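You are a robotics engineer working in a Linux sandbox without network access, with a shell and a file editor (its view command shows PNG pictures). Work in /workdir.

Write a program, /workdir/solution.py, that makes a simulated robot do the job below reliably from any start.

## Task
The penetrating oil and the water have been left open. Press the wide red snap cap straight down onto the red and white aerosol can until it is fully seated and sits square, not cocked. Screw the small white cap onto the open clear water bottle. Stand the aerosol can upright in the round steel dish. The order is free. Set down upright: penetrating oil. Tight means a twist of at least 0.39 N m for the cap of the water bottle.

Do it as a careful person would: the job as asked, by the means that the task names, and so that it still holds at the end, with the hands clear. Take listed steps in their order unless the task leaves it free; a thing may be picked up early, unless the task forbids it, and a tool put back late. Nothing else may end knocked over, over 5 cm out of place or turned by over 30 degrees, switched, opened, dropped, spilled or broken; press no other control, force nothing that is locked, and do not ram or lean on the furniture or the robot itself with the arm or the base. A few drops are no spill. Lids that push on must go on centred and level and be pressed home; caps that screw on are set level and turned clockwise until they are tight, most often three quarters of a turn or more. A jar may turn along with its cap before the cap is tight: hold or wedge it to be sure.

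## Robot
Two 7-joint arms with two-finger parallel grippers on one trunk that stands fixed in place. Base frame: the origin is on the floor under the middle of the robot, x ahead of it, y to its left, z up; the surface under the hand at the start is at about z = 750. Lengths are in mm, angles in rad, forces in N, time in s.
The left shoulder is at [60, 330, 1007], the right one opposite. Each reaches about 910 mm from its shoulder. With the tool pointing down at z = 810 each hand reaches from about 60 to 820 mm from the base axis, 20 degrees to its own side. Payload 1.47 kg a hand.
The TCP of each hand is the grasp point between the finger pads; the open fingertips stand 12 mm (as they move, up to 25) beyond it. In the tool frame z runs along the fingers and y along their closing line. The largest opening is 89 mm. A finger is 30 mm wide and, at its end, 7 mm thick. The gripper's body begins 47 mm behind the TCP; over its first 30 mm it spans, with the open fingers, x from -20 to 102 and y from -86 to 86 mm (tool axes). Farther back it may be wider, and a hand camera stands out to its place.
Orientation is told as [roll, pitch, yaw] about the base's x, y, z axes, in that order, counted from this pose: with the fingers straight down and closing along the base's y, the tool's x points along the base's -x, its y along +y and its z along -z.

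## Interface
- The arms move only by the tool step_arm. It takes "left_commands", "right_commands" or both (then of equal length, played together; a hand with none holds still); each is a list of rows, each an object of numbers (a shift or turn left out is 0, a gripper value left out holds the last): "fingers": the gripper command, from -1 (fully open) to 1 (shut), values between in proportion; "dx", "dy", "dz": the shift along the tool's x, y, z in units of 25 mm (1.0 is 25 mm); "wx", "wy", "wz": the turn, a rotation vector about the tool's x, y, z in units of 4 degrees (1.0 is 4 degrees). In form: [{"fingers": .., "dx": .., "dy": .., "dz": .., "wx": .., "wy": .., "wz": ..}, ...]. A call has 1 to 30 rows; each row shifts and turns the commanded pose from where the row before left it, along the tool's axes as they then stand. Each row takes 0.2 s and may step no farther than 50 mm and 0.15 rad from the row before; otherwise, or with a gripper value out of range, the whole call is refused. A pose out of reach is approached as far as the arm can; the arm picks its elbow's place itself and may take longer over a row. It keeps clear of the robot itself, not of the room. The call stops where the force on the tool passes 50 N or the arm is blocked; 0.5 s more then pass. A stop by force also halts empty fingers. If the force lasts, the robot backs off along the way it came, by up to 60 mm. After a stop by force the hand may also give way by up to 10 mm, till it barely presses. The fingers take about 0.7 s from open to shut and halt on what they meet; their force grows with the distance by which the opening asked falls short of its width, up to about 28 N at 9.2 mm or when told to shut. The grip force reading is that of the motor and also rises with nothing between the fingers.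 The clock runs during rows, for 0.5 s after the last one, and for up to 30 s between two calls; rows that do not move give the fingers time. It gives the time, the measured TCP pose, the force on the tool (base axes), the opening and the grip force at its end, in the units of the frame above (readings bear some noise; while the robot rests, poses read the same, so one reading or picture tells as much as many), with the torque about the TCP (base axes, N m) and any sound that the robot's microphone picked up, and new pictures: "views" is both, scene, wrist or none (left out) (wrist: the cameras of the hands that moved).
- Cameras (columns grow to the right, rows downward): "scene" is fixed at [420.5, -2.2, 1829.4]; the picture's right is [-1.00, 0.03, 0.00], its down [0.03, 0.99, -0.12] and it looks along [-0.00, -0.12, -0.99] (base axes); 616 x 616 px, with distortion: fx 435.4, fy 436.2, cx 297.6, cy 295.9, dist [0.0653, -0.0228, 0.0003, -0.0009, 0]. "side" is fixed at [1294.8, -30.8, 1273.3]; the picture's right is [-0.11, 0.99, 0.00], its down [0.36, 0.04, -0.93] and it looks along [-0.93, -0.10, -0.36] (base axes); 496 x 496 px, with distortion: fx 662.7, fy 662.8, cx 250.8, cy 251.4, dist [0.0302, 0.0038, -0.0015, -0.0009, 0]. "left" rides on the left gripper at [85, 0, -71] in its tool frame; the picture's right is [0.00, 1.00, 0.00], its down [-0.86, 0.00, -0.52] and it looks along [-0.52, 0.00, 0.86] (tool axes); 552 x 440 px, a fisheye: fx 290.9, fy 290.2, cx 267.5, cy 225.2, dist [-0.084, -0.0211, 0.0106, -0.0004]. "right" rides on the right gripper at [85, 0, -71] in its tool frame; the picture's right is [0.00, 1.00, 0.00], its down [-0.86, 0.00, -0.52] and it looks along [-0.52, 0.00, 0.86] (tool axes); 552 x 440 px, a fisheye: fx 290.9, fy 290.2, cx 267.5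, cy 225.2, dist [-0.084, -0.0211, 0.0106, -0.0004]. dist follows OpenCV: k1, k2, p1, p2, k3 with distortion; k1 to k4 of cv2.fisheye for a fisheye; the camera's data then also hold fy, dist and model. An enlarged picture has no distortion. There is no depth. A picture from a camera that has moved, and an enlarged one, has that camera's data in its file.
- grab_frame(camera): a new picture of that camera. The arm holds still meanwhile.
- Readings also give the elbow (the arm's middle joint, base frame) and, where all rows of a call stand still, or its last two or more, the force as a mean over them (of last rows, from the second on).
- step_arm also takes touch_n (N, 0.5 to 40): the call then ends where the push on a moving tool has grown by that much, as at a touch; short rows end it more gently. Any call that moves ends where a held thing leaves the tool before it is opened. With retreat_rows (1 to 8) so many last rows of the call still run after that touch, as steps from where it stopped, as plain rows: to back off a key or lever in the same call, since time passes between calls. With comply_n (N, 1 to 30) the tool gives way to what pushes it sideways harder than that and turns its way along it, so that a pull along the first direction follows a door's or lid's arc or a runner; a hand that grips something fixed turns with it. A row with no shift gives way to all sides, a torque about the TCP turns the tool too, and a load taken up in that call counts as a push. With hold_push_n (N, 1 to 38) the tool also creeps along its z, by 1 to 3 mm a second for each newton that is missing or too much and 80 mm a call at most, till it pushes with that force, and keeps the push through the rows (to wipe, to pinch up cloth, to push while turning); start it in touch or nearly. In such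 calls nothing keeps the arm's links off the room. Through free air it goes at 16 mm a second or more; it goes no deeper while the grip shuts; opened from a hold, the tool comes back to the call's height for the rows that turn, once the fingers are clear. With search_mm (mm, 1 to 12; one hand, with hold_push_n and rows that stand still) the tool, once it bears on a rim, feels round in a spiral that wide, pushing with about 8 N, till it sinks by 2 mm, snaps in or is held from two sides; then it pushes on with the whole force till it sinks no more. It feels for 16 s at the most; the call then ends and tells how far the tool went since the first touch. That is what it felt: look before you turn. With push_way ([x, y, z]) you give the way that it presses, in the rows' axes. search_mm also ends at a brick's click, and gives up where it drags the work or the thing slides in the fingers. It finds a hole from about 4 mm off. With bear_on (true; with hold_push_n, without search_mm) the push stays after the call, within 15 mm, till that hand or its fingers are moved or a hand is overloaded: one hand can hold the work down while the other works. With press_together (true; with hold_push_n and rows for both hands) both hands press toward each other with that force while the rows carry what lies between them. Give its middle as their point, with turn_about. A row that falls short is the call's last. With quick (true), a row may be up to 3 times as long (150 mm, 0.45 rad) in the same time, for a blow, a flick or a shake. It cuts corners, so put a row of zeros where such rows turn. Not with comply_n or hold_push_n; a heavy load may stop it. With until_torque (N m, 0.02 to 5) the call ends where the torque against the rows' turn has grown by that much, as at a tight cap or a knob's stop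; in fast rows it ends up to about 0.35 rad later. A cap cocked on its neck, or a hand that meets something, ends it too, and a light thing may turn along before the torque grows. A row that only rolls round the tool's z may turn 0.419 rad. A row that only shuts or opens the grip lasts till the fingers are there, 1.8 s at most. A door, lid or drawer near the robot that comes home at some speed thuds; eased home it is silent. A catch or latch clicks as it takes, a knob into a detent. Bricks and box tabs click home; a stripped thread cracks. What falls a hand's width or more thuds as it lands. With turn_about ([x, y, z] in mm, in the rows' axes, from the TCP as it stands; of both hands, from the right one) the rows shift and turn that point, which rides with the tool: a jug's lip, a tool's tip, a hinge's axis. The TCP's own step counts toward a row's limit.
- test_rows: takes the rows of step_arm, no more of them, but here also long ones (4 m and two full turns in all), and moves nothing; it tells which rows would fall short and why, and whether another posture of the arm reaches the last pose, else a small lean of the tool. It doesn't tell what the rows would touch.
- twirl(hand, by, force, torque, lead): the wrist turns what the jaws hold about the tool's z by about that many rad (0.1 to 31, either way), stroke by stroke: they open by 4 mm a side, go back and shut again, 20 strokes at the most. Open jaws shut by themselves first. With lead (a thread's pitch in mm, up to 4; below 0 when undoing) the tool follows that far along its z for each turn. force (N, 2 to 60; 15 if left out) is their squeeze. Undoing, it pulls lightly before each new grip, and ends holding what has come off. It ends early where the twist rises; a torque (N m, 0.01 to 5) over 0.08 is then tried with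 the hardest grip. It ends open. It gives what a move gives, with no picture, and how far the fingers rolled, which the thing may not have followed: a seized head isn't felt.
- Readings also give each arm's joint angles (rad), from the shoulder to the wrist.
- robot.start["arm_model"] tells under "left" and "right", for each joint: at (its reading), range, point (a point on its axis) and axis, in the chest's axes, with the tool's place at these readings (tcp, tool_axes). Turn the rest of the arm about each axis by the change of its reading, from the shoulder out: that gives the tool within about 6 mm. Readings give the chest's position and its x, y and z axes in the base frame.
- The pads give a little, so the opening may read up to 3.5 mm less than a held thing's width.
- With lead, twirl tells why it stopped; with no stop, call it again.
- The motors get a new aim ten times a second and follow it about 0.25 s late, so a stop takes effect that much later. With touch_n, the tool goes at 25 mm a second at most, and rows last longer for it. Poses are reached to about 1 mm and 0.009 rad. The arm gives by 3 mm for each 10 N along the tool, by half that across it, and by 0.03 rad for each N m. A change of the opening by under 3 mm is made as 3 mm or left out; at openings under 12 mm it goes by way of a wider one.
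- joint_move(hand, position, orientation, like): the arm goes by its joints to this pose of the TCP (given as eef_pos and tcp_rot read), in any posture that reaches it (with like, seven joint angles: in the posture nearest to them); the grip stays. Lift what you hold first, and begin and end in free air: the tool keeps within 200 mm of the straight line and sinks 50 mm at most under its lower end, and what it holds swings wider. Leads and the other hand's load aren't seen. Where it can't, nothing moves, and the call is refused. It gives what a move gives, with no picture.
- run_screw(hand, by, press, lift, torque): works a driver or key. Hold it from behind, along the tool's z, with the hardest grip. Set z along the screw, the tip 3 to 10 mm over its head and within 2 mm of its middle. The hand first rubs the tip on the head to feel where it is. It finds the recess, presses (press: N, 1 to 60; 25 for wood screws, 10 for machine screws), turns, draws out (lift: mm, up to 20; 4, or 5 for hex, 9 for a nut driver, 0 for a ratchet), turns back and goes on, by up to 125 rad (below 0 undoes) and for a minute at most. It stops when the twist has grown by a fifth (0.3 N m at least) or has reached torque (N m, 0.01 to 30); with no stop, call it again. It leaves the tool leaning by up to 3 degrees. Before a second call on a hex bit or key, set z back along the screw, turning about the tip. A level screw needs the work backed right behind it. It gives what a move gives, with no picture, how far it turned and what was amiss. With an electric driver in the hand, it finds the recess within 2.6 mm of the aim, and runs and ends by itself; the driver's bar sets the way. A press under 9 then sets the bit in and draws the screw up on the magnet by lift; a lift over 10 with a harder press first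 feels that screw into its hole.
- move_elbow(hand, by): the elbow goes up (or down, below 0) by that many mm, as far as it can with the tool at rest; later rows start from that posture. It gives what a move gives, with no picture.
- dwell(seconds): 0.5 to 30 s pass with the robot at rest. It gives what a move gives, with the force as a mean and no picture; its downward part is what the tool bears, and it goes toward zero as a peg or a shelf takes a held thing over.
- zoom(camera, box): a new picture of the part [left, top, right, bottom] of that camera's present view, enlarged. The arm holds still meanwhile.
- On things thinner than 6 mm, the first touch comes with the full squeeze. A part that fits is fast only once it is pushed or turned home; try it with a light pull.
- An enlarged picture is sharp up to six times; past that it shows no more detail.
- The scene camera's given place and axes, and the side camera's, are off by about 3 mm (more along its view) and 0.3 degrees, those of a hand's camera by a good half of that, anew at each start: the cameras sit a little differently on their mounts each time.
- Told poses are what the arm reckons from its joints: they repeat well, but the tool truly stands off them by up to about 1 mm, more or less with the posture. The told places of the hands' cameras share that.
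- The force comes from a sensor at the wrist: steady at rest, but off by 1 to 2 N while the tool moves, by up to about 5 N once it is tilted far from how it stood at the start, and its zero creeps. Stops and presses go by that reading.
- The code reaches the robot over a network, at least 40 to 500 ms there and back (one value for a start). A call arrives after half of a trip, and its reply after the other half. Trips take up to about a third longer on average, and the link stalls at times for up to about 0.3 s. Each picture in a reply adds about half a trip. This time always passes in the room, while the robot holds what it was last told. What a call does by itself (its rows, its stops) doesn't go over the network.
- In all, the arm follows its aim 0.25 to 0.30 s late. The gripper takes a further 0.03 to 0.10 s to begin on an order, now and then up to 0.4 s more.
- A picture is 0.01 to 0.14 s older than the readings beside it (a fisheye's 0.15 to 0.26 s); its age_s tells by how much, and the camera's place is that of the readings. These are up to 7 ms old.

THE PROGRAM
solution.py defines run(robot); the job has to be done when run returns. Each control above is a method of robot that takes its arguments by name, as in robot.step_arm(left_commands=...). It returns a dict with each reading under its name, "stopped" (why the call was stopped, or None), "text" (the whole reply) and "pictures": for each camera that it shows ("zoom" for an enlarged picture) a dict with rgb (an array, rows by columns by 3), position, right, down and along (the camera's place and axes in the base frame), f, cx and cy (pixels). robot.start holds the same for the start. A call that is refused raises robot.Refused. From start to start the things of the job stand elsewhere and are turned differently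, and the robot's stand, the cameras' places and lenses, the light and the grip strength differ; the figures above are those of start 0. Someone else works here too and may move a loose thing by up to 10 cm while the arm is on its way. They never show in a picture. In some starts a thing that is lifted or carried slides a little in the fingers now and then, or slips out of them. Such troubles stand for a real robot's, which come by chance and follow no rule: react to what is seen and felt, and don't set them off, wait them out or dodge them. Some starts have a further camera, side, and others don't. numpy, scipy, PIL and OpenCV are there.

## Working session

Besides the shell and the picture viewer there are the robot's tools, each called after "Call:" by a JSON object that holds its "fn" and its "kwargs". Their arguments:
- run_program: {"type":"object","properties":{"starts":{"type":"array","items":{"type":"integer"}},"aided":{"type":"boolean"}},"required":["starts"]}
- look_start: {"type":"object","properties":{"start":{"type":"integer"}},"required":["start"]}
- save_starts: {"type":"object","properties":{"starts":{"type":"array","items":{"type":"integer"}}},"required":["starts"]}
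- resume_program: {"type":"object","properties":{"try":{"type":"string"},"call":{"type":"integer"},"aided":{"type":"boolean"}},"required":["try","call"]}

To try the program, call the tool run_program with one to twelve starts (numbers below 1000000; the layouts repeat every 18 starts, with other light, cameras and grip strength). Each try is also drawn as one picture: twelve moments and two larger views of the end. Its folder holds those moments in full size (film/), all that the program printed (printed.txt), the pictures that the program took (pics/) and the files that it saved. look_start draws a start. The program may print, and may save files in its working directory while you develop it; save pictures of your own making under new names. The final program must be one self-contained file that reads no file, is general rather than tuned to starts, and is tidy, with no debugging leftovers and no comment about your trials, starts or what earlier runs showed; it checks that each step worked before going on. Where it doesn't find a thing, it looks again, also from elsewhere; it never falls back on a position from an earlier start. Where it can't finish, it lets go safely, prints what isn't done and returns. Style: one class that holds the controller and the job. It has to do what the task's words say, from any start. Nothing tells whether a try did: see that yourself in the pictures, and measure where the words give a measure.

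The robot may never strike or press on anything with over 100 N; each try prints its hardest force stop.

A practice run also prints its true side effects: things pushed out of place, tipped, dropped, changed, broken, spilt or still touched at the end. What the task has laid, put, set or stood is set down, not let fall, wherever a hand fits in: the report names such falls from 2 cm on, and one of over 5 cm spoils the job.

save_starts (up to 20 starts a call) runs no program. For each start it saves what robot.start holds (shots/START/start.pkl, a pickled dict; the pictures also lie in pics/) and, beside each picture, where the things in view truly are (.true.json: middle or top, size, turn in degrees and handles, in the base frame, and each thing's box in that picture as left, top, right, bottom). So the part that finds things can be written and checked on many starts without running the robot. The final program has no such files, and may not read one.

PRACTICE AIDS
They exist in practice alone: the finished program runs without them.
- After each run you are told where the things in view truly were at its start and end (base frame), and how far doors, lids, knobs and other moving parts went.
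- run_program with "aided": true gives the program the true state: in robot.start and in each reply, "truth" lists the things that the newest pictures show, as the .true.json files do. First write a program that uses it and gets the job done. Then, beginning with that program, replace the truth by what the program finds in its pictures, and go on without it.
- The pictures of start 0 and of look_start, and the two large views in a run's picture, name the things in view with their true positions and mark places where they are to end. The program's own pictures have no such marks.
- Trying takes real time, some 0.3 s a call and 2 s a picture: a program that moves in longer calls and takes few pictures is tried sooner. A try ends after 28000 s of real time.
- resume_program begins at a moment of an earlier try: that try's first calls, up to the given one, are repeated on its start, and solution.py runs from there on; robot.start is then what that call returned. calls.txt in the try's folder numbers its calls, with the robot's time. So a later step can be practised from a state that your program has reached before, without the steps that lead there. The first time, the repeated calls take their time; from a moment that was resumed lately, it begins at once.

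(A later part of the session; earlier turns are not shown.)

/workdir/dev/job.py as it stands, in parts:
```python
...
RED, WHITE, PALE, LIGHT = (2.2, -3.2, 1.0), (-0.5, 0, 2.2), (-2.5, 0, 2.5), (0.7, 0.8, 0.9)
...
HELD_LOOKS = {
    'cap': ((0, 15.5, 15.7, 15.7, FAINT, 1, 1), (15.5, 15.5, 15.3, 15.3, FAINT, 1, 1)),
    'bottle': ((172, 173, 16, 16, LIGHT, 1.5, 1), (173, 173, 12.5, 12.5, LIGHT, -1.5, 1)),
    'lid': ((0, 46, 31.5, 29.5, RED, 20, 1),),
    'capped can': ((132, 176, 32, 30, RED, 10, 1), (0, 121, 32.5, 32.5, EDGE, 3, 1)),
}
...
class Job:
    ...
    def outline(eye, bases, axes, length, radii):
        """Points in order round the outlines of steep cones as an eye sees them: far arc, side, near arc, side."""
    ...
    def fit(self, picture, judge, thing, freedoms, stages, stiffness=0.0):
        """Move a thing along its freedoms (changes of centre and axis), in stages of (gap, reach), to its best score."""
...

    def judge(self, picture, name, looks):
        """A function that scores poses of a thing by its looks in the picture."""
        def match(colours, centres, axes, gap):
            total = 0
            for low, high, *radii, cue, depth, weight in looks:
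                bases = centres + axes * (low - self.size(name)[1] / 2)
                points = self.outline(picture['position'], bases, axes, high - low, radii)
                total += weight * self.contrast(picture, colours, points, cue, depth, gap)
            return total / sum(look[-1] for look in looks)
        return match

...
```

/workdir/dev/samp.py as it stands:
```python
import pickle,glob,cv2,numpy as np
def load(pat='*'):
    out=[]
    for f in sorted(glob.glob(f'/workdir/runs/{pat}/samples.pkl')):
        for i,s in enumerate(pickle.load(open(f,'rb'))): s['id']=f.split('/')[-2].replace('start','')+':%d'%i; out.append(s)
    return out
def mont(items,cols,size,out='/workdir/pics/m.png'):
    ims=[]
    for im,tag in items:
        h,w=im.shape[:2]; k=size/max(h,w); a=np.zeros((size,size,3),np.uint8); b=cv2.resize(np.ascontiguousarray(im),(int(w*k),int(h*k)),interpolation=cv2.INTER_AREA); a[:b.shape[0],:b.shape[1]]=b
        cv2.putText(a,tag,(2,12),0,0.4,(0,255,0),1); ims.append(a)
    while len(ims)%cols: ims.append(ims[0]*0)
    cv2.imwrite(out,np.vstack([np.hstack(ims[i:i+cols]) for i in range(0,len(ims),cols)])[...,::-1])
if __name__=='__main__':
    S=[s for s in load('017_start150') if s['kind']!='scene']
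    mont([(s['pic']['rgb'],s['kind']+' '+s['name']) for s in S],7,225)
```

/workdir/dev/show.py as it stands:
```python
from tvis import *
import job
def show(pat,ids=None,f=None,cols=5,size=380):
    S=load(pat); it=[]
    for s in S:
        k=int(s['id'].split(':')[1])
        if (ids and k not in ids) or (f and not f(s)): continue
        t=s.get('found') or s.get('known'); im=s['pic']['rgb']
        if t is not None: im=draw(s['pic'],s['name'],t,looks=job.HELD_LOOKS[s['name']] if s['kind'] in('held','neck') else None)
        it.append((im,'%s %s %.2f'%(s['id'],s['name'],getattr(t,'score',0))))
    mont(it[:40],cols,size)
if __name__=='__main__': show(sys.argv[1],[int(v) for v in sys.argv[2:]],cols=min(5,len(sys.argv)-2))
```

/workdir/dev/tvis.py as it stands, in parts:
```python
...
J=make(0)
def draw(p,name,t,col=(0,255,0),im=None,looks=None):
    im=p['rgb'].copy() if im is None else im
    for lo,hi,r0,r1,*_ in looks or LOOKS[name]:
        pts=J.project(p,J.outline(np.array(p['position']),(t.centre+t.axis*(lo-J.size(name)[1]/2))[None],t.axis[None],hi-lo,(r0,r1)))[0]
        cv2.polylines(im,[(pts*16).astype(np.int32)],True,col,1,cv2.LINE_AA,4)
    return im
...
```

View /workdir/pics/m.png

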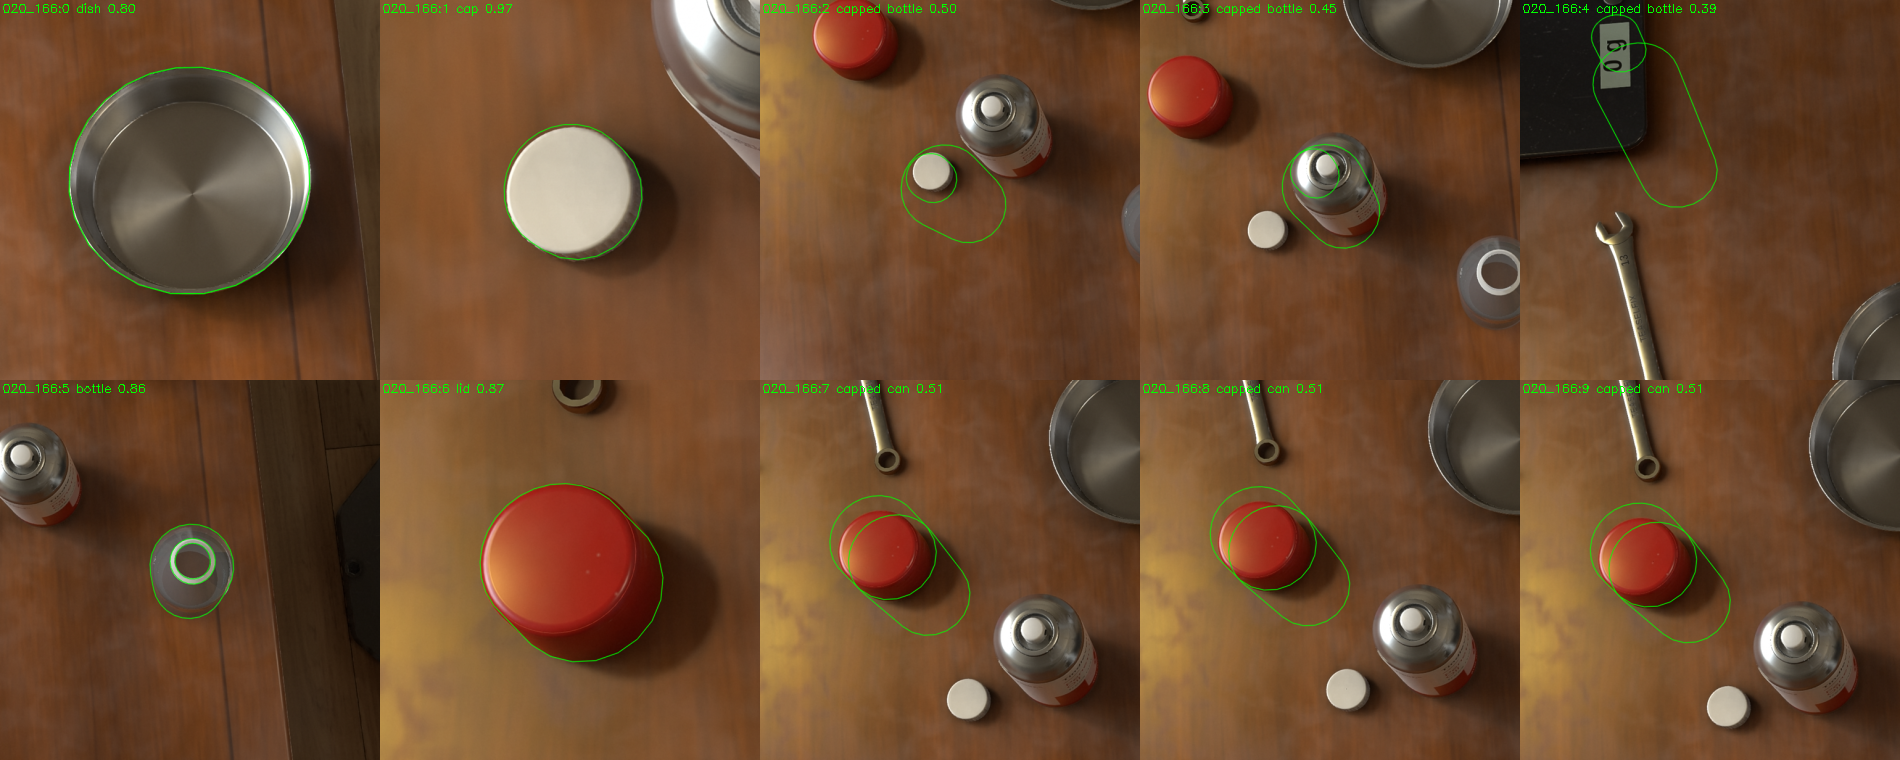

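```bash
cd /workdir; grep -n "fetch\|set_onto\|lower\|press_lid\|~\|V held\|V insp\|!!" runs/020_start166/log.txt | sed -n 1,45p | cut -d: -f2- | cut -c1-150; cd dev; cat > t5.py <<'E'
from show import *
S={s['id']:s for s in load('020*')}; it=[]
for k in ['020_163:30','020_163:31','020_163:45','020_163:46','020_166:50','020_166:51','020_173:43','020_173:44']:
    s=S[k]; im=draw(s['pic'],'lid',s['found'],looks=job.HELD_LOOKS['lid']); im=draw(s['pic'],'lid',s['guess'],(0,0,255),im,job.HELD_LOOKS['lid']); it.append((im[160:440,128:408],k+' tilt %s'%s['truth'].get('lid',{}).get('tilt')))
for s in [s for s in S.values() if s['id'].startswith('020_166') and s['name']=='capped can' and s['kind']=='hand'][:4]: it.append((s['pic']['rgb'][120:440,108:428],s['id']))
mont(it,4,420)
E
python3 t5.py
```

```text
!! no way is open for the next step
!! no way is open for the next step
!! no way is open for the next step
57 [35.8] fetch/fingers/step r [309.6, -519.8, 1136.6] F [0.1, -0.2, 0.2] Mz 0.0 w 88.9 0.1  
58 [37.0] fetch/travel/jump r [309.6, -519.8, 1136.6] F [0.0, -0.1, 0.3] Mz 0.0 w 88.9 0.2  
59 [38.7] fetch/travel/jump r [540.6, -393.9, 1093.7] F [0.2, -0.2, 0.3] Mz 0.0 w 88.9 0.1  
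60 [41.1] fetch/travel/jump r [658.6, -133.8, 950.4] F [-0.1, -0.2, -0.2] Mz 0.01 w 88.9 0.1  
   V inspect right lid 0.87 err [1.5, -0.5, -0.2] miss [ 3.4  -0.96  0.  ] mount [-1.01 -0.39  1.93] #48
64 [49.4] fetch/move/step r [721.6, -140.1, 850.2] F [0.1, 0.0, 0.2] Mz 0.01 w 88.9 0.1  
        ~ lid [722, -140, 773] 0 -90
67 [56.9] fetch/move/step r [603.6, -126.0, 961.9] F [0.4, 0.0, 0.1] Mz 0.0 w 59.7 24.7  
        ~ lid [604, -126, 953] 0 -77
        ~ lid [603, -126, 953] 0 -77
   V inspect right can 0.69 err [1.1, -0.5, -0.5] miss [-1.26  1.    0.  ] mount [-1.01 -0.39  1.93] #49
   V held lid 0.87 err [0.9, 0.3, -3.7] slid [0.24 0.36 4.36] tilt -13.4 #50
69 [58.6] set_onto/move/step r [590.2, -44.2, 961.2] F [0.0, 0.0, 0.1] Mz 0.0 w 59.7 24.5  
        ~ lid [590, -42, 952] 13 -77
70 [59.4] lower/move/step r [590.7, -44.0, 952.1] F [0.4, 0.0, 0.1] Mz 0.02 w 59.7 24.8  
        ~ lid [590, -42, 943] 13 -77
71 [62.5] lower/move/step r [590.4, -44.9, 920.2] F [0.2, -0.9, -0.1] Mz 0.01 w 65.5 27.7 stopped in row 13 (right hand): the force on the tool change
        ~ lid [590, -43, 912] 13 -77
   V held lid 0.86 err [0.4, 3.5, 1.2] slid [ 3.64  0.84 -0.24] tilt -12.6 #51
73 [64.3] set_onto/move/step r [590.3, -44.0, 961.1] F [-0.7, 0.0, -0.1] Mz -0.03 w 65.5 27.8  
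        ~ lid [590, -42, 953] 13 -77
   V held lid 0.84 err [-0.1, 3.3, 1.5] slid [ 3.64  0.36 -0.6 ] tilt -12.1 #52
75 [65.5] set_onto/move/step r [590.1, -45.8, 955.3] F [-0.4, -0.2, -0.3] Mz 0.0 w 65.5 27.9  
        ~ lid [590, -44, 947] 12 -77
76 [66.3] lower/move/step r [590.7, -45.8, 946.8] F [-0.5, 0.0, 0.0] Mz -0.01 w 65.5 27.7  
        ~ lid [590, -44, 939] 12 -77
77 [69.5] lower/move/step r [590.6, -46.1, 916.4] F [-0.3, -0.1, 0.0] Mz -0.01 w 65.5 28.0 stopped in row 13 (right hand): the force on the tool chang
        ~ lid [590, -44, 909] 10 -77
   V held lid 0.87 err [0.1, 3.4, 0.8] slid [ 4.    0.36 -0.6 ] tilt -13.8 #53
        ~ lid [581, -21, 903] 32 -72
80 [71.9] press_lid/move/step r [589.9, -45.3, 981.7] F [-0.4, -0.1, -0.1] Mz -0.01 w 88.9 0.1  
   V inspect right capped can 0.71 err [-7.8, 24.7, 7.0] miss [-8.9  25.26  0.  ] mount [-1.01 -0.39  1.93] #54
!! the capped can has been moved
107 [91.0] press_lid/move/step l [572.6, 7.9, 976.4] F [0.0, 0.3, 0.3] Mz 0.0 w 88.9 0.0  
   V inspect left capped can 0.66 err [-2.8, 15.8, 7.0] miss [ 13.9  -31.94   0.  ] mount [-2.39  0.21  5.2 ] #74
!! the capped can has been moved
135 [112.0] press_lid/move/step r [585.9, -23.2, 975.7] F [0.1, -0.4, 0.3] Mz 0.01 w 88.9 0.1  
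!! the capped can is not where it was
160 [126.3] fetch/fingers/step r [309.7, -520.0, 1137.3] F [-0.1, 0.1, 0.1] Mz 0.01 w 88.9 0.0  
161 [127.5] fetch/travel/jump r [309.7, -520.0, 1137.3] F [0.1, 0.1, 0.1] Mz 0.0 w 88.9 0.1  
162 [129.8] fetch/travel/jump r [464.9, -426.5, 1123.7] F [0.0, 0.0, 0.2] Mz 0.0 w 88.9 0.1  
163 [131.4] fetch/travel/jump r [572.2, -248.9, 1069.3] F [-0.4, -0.6, -0.5] Mz 0.01 w 88.9 0.0  
```

View /workdir/pics/m.png

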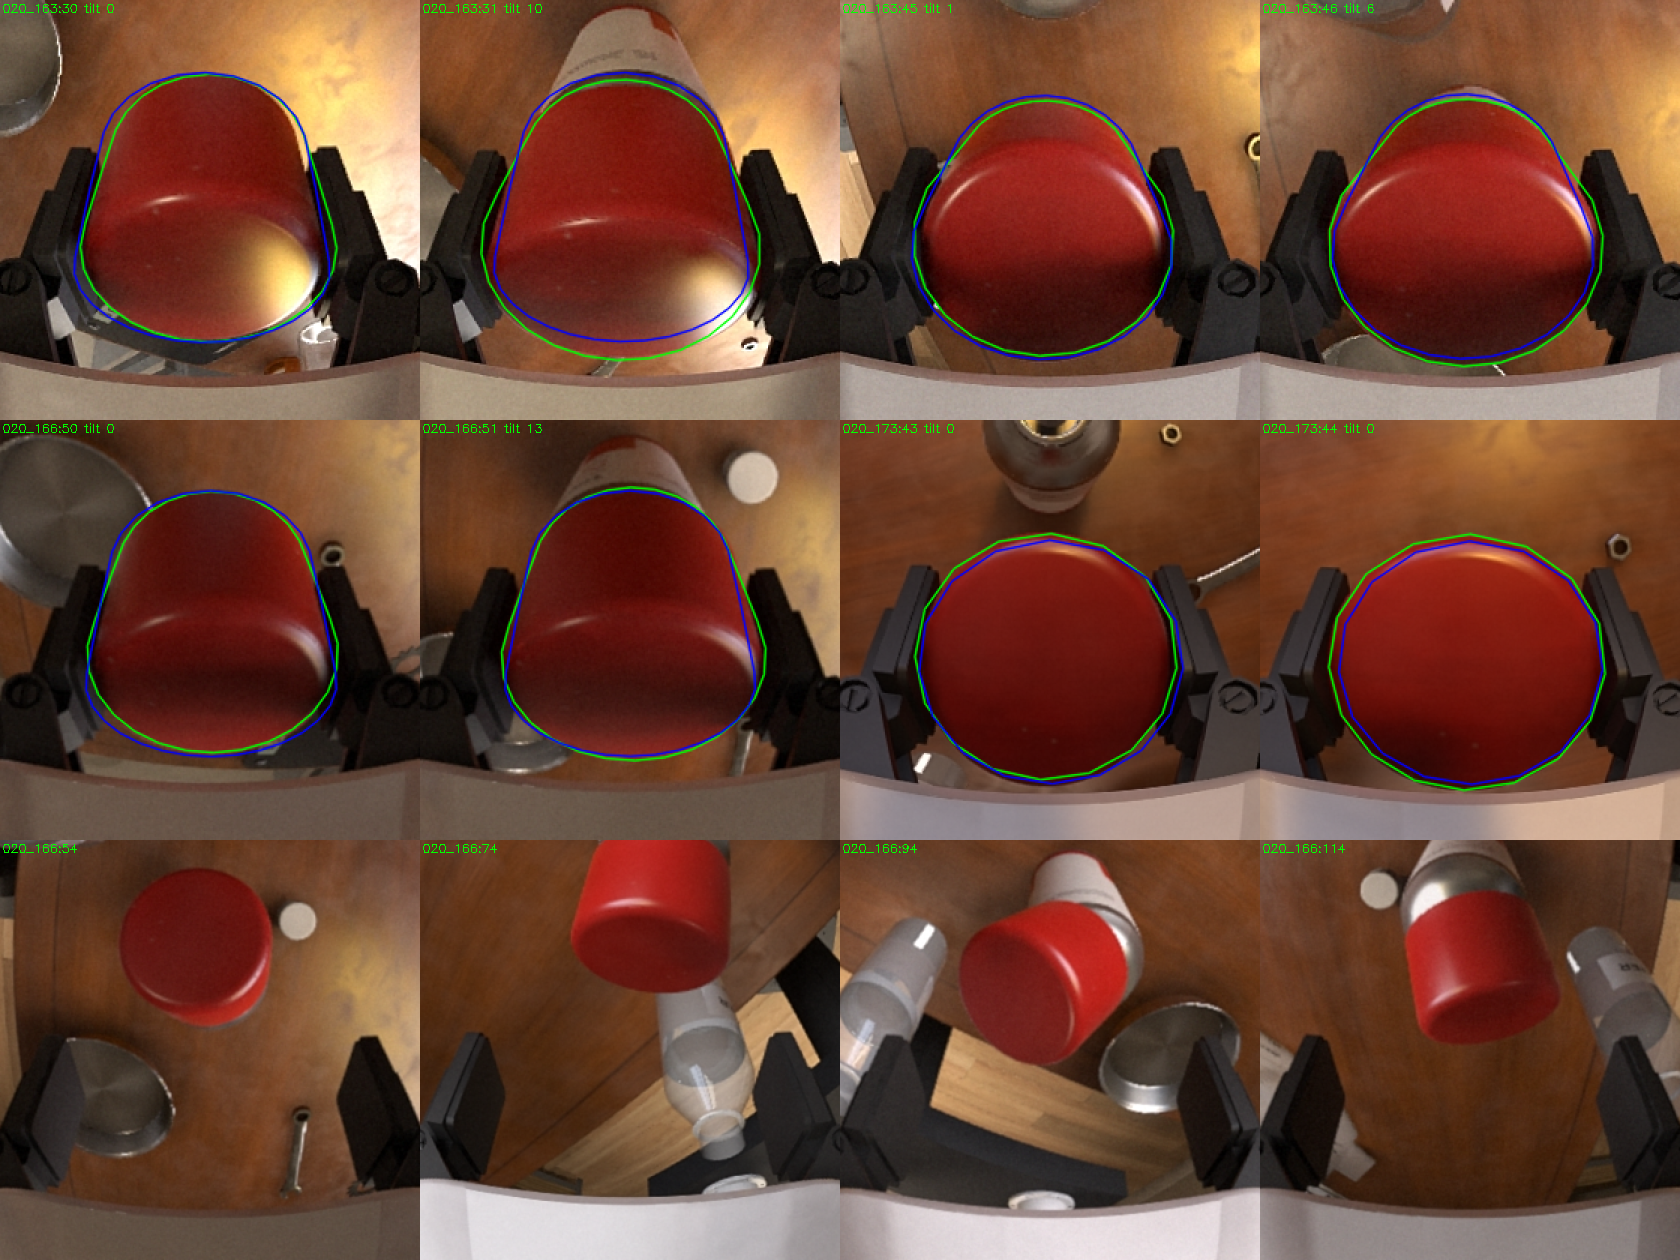

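```bash
cd /workdir/dev; python3 - <<'E'
s=open('job.py').read()
s=s.replace('''    def judge(self, picture, name, looks):
        """A function that scores poses of a thing by its looks in the picture."""
''','''    def judge(self, picture, name, looks, squash=np.eye(3)):
        """A function that scores poses of a thing by its looks in the picture, squashed as given."""
''')
s=s.replace('''                points = self.outline(picture['position'], bases, axes, high - low, radii)
''','''                points = self.outline(picture['position'], bases, axes, high - low, radii) - centres[:, None]
                points = centres[:, None] + points @ squash
''')
open('job.py','w').write(s)
E
cat > tlid.py <<'E'
from tvis import *
S=[s for s in pickle.load(open('/tmp/S.pkl','rb')) if s['kind']=='held' and s['name']=='lid']
for s in S:
    x,R=s['tool']; c,a=s['guess']; s['guess']=NS(centre=x+R@(c*(1,0,1)),axis=R@a); s['w']=59.5
last=None
for s in load('0[12][90]*'):
    if s['kind']=='held' and s['name']=='lid' and 'found' in s:
        s['w']=65.5 if last and int(s['id'].split(':')[1])-1==last else 59.5; last=int(s['id'].split(':')[1]); S.append(s)
def run(lo,hi,r0,r1,a,b,stiff=0.0,reach=6):
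    E=[]
    for s in S:
        x,R=s['tool']; g=s['guess']; p=s['pic']; p['position']=np.array(p['position']); q=1-s['w']/66; y=R[:,1]; u=np.cross(y,g.axis)
        M=np.eye(3)-a*q*np.outer(y,y)+b*q*np.outer(u,u)
        free=np.vstack([np.r_[0,0,0,u/50],np.c_[R.T[[0,2,1]],np.zeros((3,3))]]); m=J.judge(p,'lid',((lo,hi,r0,r1,RED,20,1),),M)
        f=J.fit(p,m,g,free[:3],((2,reach),),stiff); f=J.fit(p,m,f,free,((1.2,2.3),),stiff)
        foot=(f.centre-f.axis*22.75)-(g.centre-g.axis*22.75)
        E.append((foot@u,foot@g.axis,np.degrees(np.cross(g.axis,f.axis)@y),f.score))
    return np.array(E)
if __name__=='__main__':
  print([s['id'] for s in S])
  for P in ((0,46,31.5,29.5,0,0),(0,46,32.5,31,1,1),(0,45,33,31,1,.5),(0,44,33,31,1,.5),(0,44,33,31,1,0),(0,43,33,31,1,.5),(0,44,33,31.5,1,.5),(0,44,33,30.5,1,.5)):
    E=run(*P); print(P,'mean',E.mean(0),'sd',E.std(0))
E
time python3 tlid.py
```

```text
['016_23:20', '017_144:20', '017_146:20', '017_150:20', '017_152:23', '017_155:9', '017_157:20', '017_161:9', '019_162:28', '019_162:29', '020_163:30', '020_163:31', '020_163:45', '020_163:46', '020_166:50', '020_166:51', '020_166:52', '020_166:53', '020_173:43', '020_173:44', '020_179:43', '020_179:44']
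(0, 46, 31.5, 29.5, 0, 0) mean [ 0.76 -0.08 -4.63  0.88] sd [3.32 2.92 6.36 0.07]
(0, 46, 32.5, 31, 1, 1) mean [ 0.77 -2.85 -2.43  0.84] sd [3.15 2.83 6.56 0.06]
(0, 45, 33, 31, 1, 0.5) mean [ 0.61 -1.2  -2.15  0.88] sd [2.99 2.08 6.2  0.08]
(0, 44, 33, 31, 1, 0.5) mean [ 0.72 -0.25 -2.06  0.88] sd [2.84 2.09 5.97 0.07]
(0, 44, 33, 31, 1, 0) mean [ 1.19  1.06 -3.66  0.89] sd [3.16 1.64 5.87 0.08]
(0, 43, 33, 31, 1, 0.5) mean [ 1.01  0.81 -2.77  0.88] sd [2.83 2.09 5.92 0.07]
(0, 44, 33, 31.5, 1, 0.5) mean [ 1.22 -1.45 -2.25  0.88] sd [2.85 2.2  5.78 0.07]
(0, 44, 33, 30.5, 1, 0.5) mean [ 0.49  1.   -2.74  0.88] sd [2.73 2.13 5.96 0.08]
real	0m4.921s
user	0m4.240s
sys	0m0.748s
```

```bash
cd /workdir; wc -l dev/job.py; ls dev runs
```

```text
1176 dev/job.py
dev:
__pycache__
base.py
clut.py
grip.py
job.py
job_v1.py
kin.py
plan.py
prof.py
rep.sh
samp.py
shim.py
shim_stub.py
show.py
t1.py
t2.py
t3.py
t4.py
t5.py
tclut.py
terr.py
terr2.py
tfing.py
theld.py
tlid.py
tmodel.py
tplan.py
tscan.py
tvis.py
wrap.py

runs:
002_start5
003_start5
004_start5
005_start23
005_start5
006_start5
007_start5
008_start5
009_start5
010_start5
011_start23
011_start41
011_start5
011_start59
011_start77
011_start95
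012_start22
013_start22
016_start23
017_start144
017_start145
017_start146
017_start148
017_start150
017_start152
017_start155
017_start157
017_start159
017_start161
018_start152
019_start162
019_start163
020_start163
020_start166
020_start173
020_start179
```

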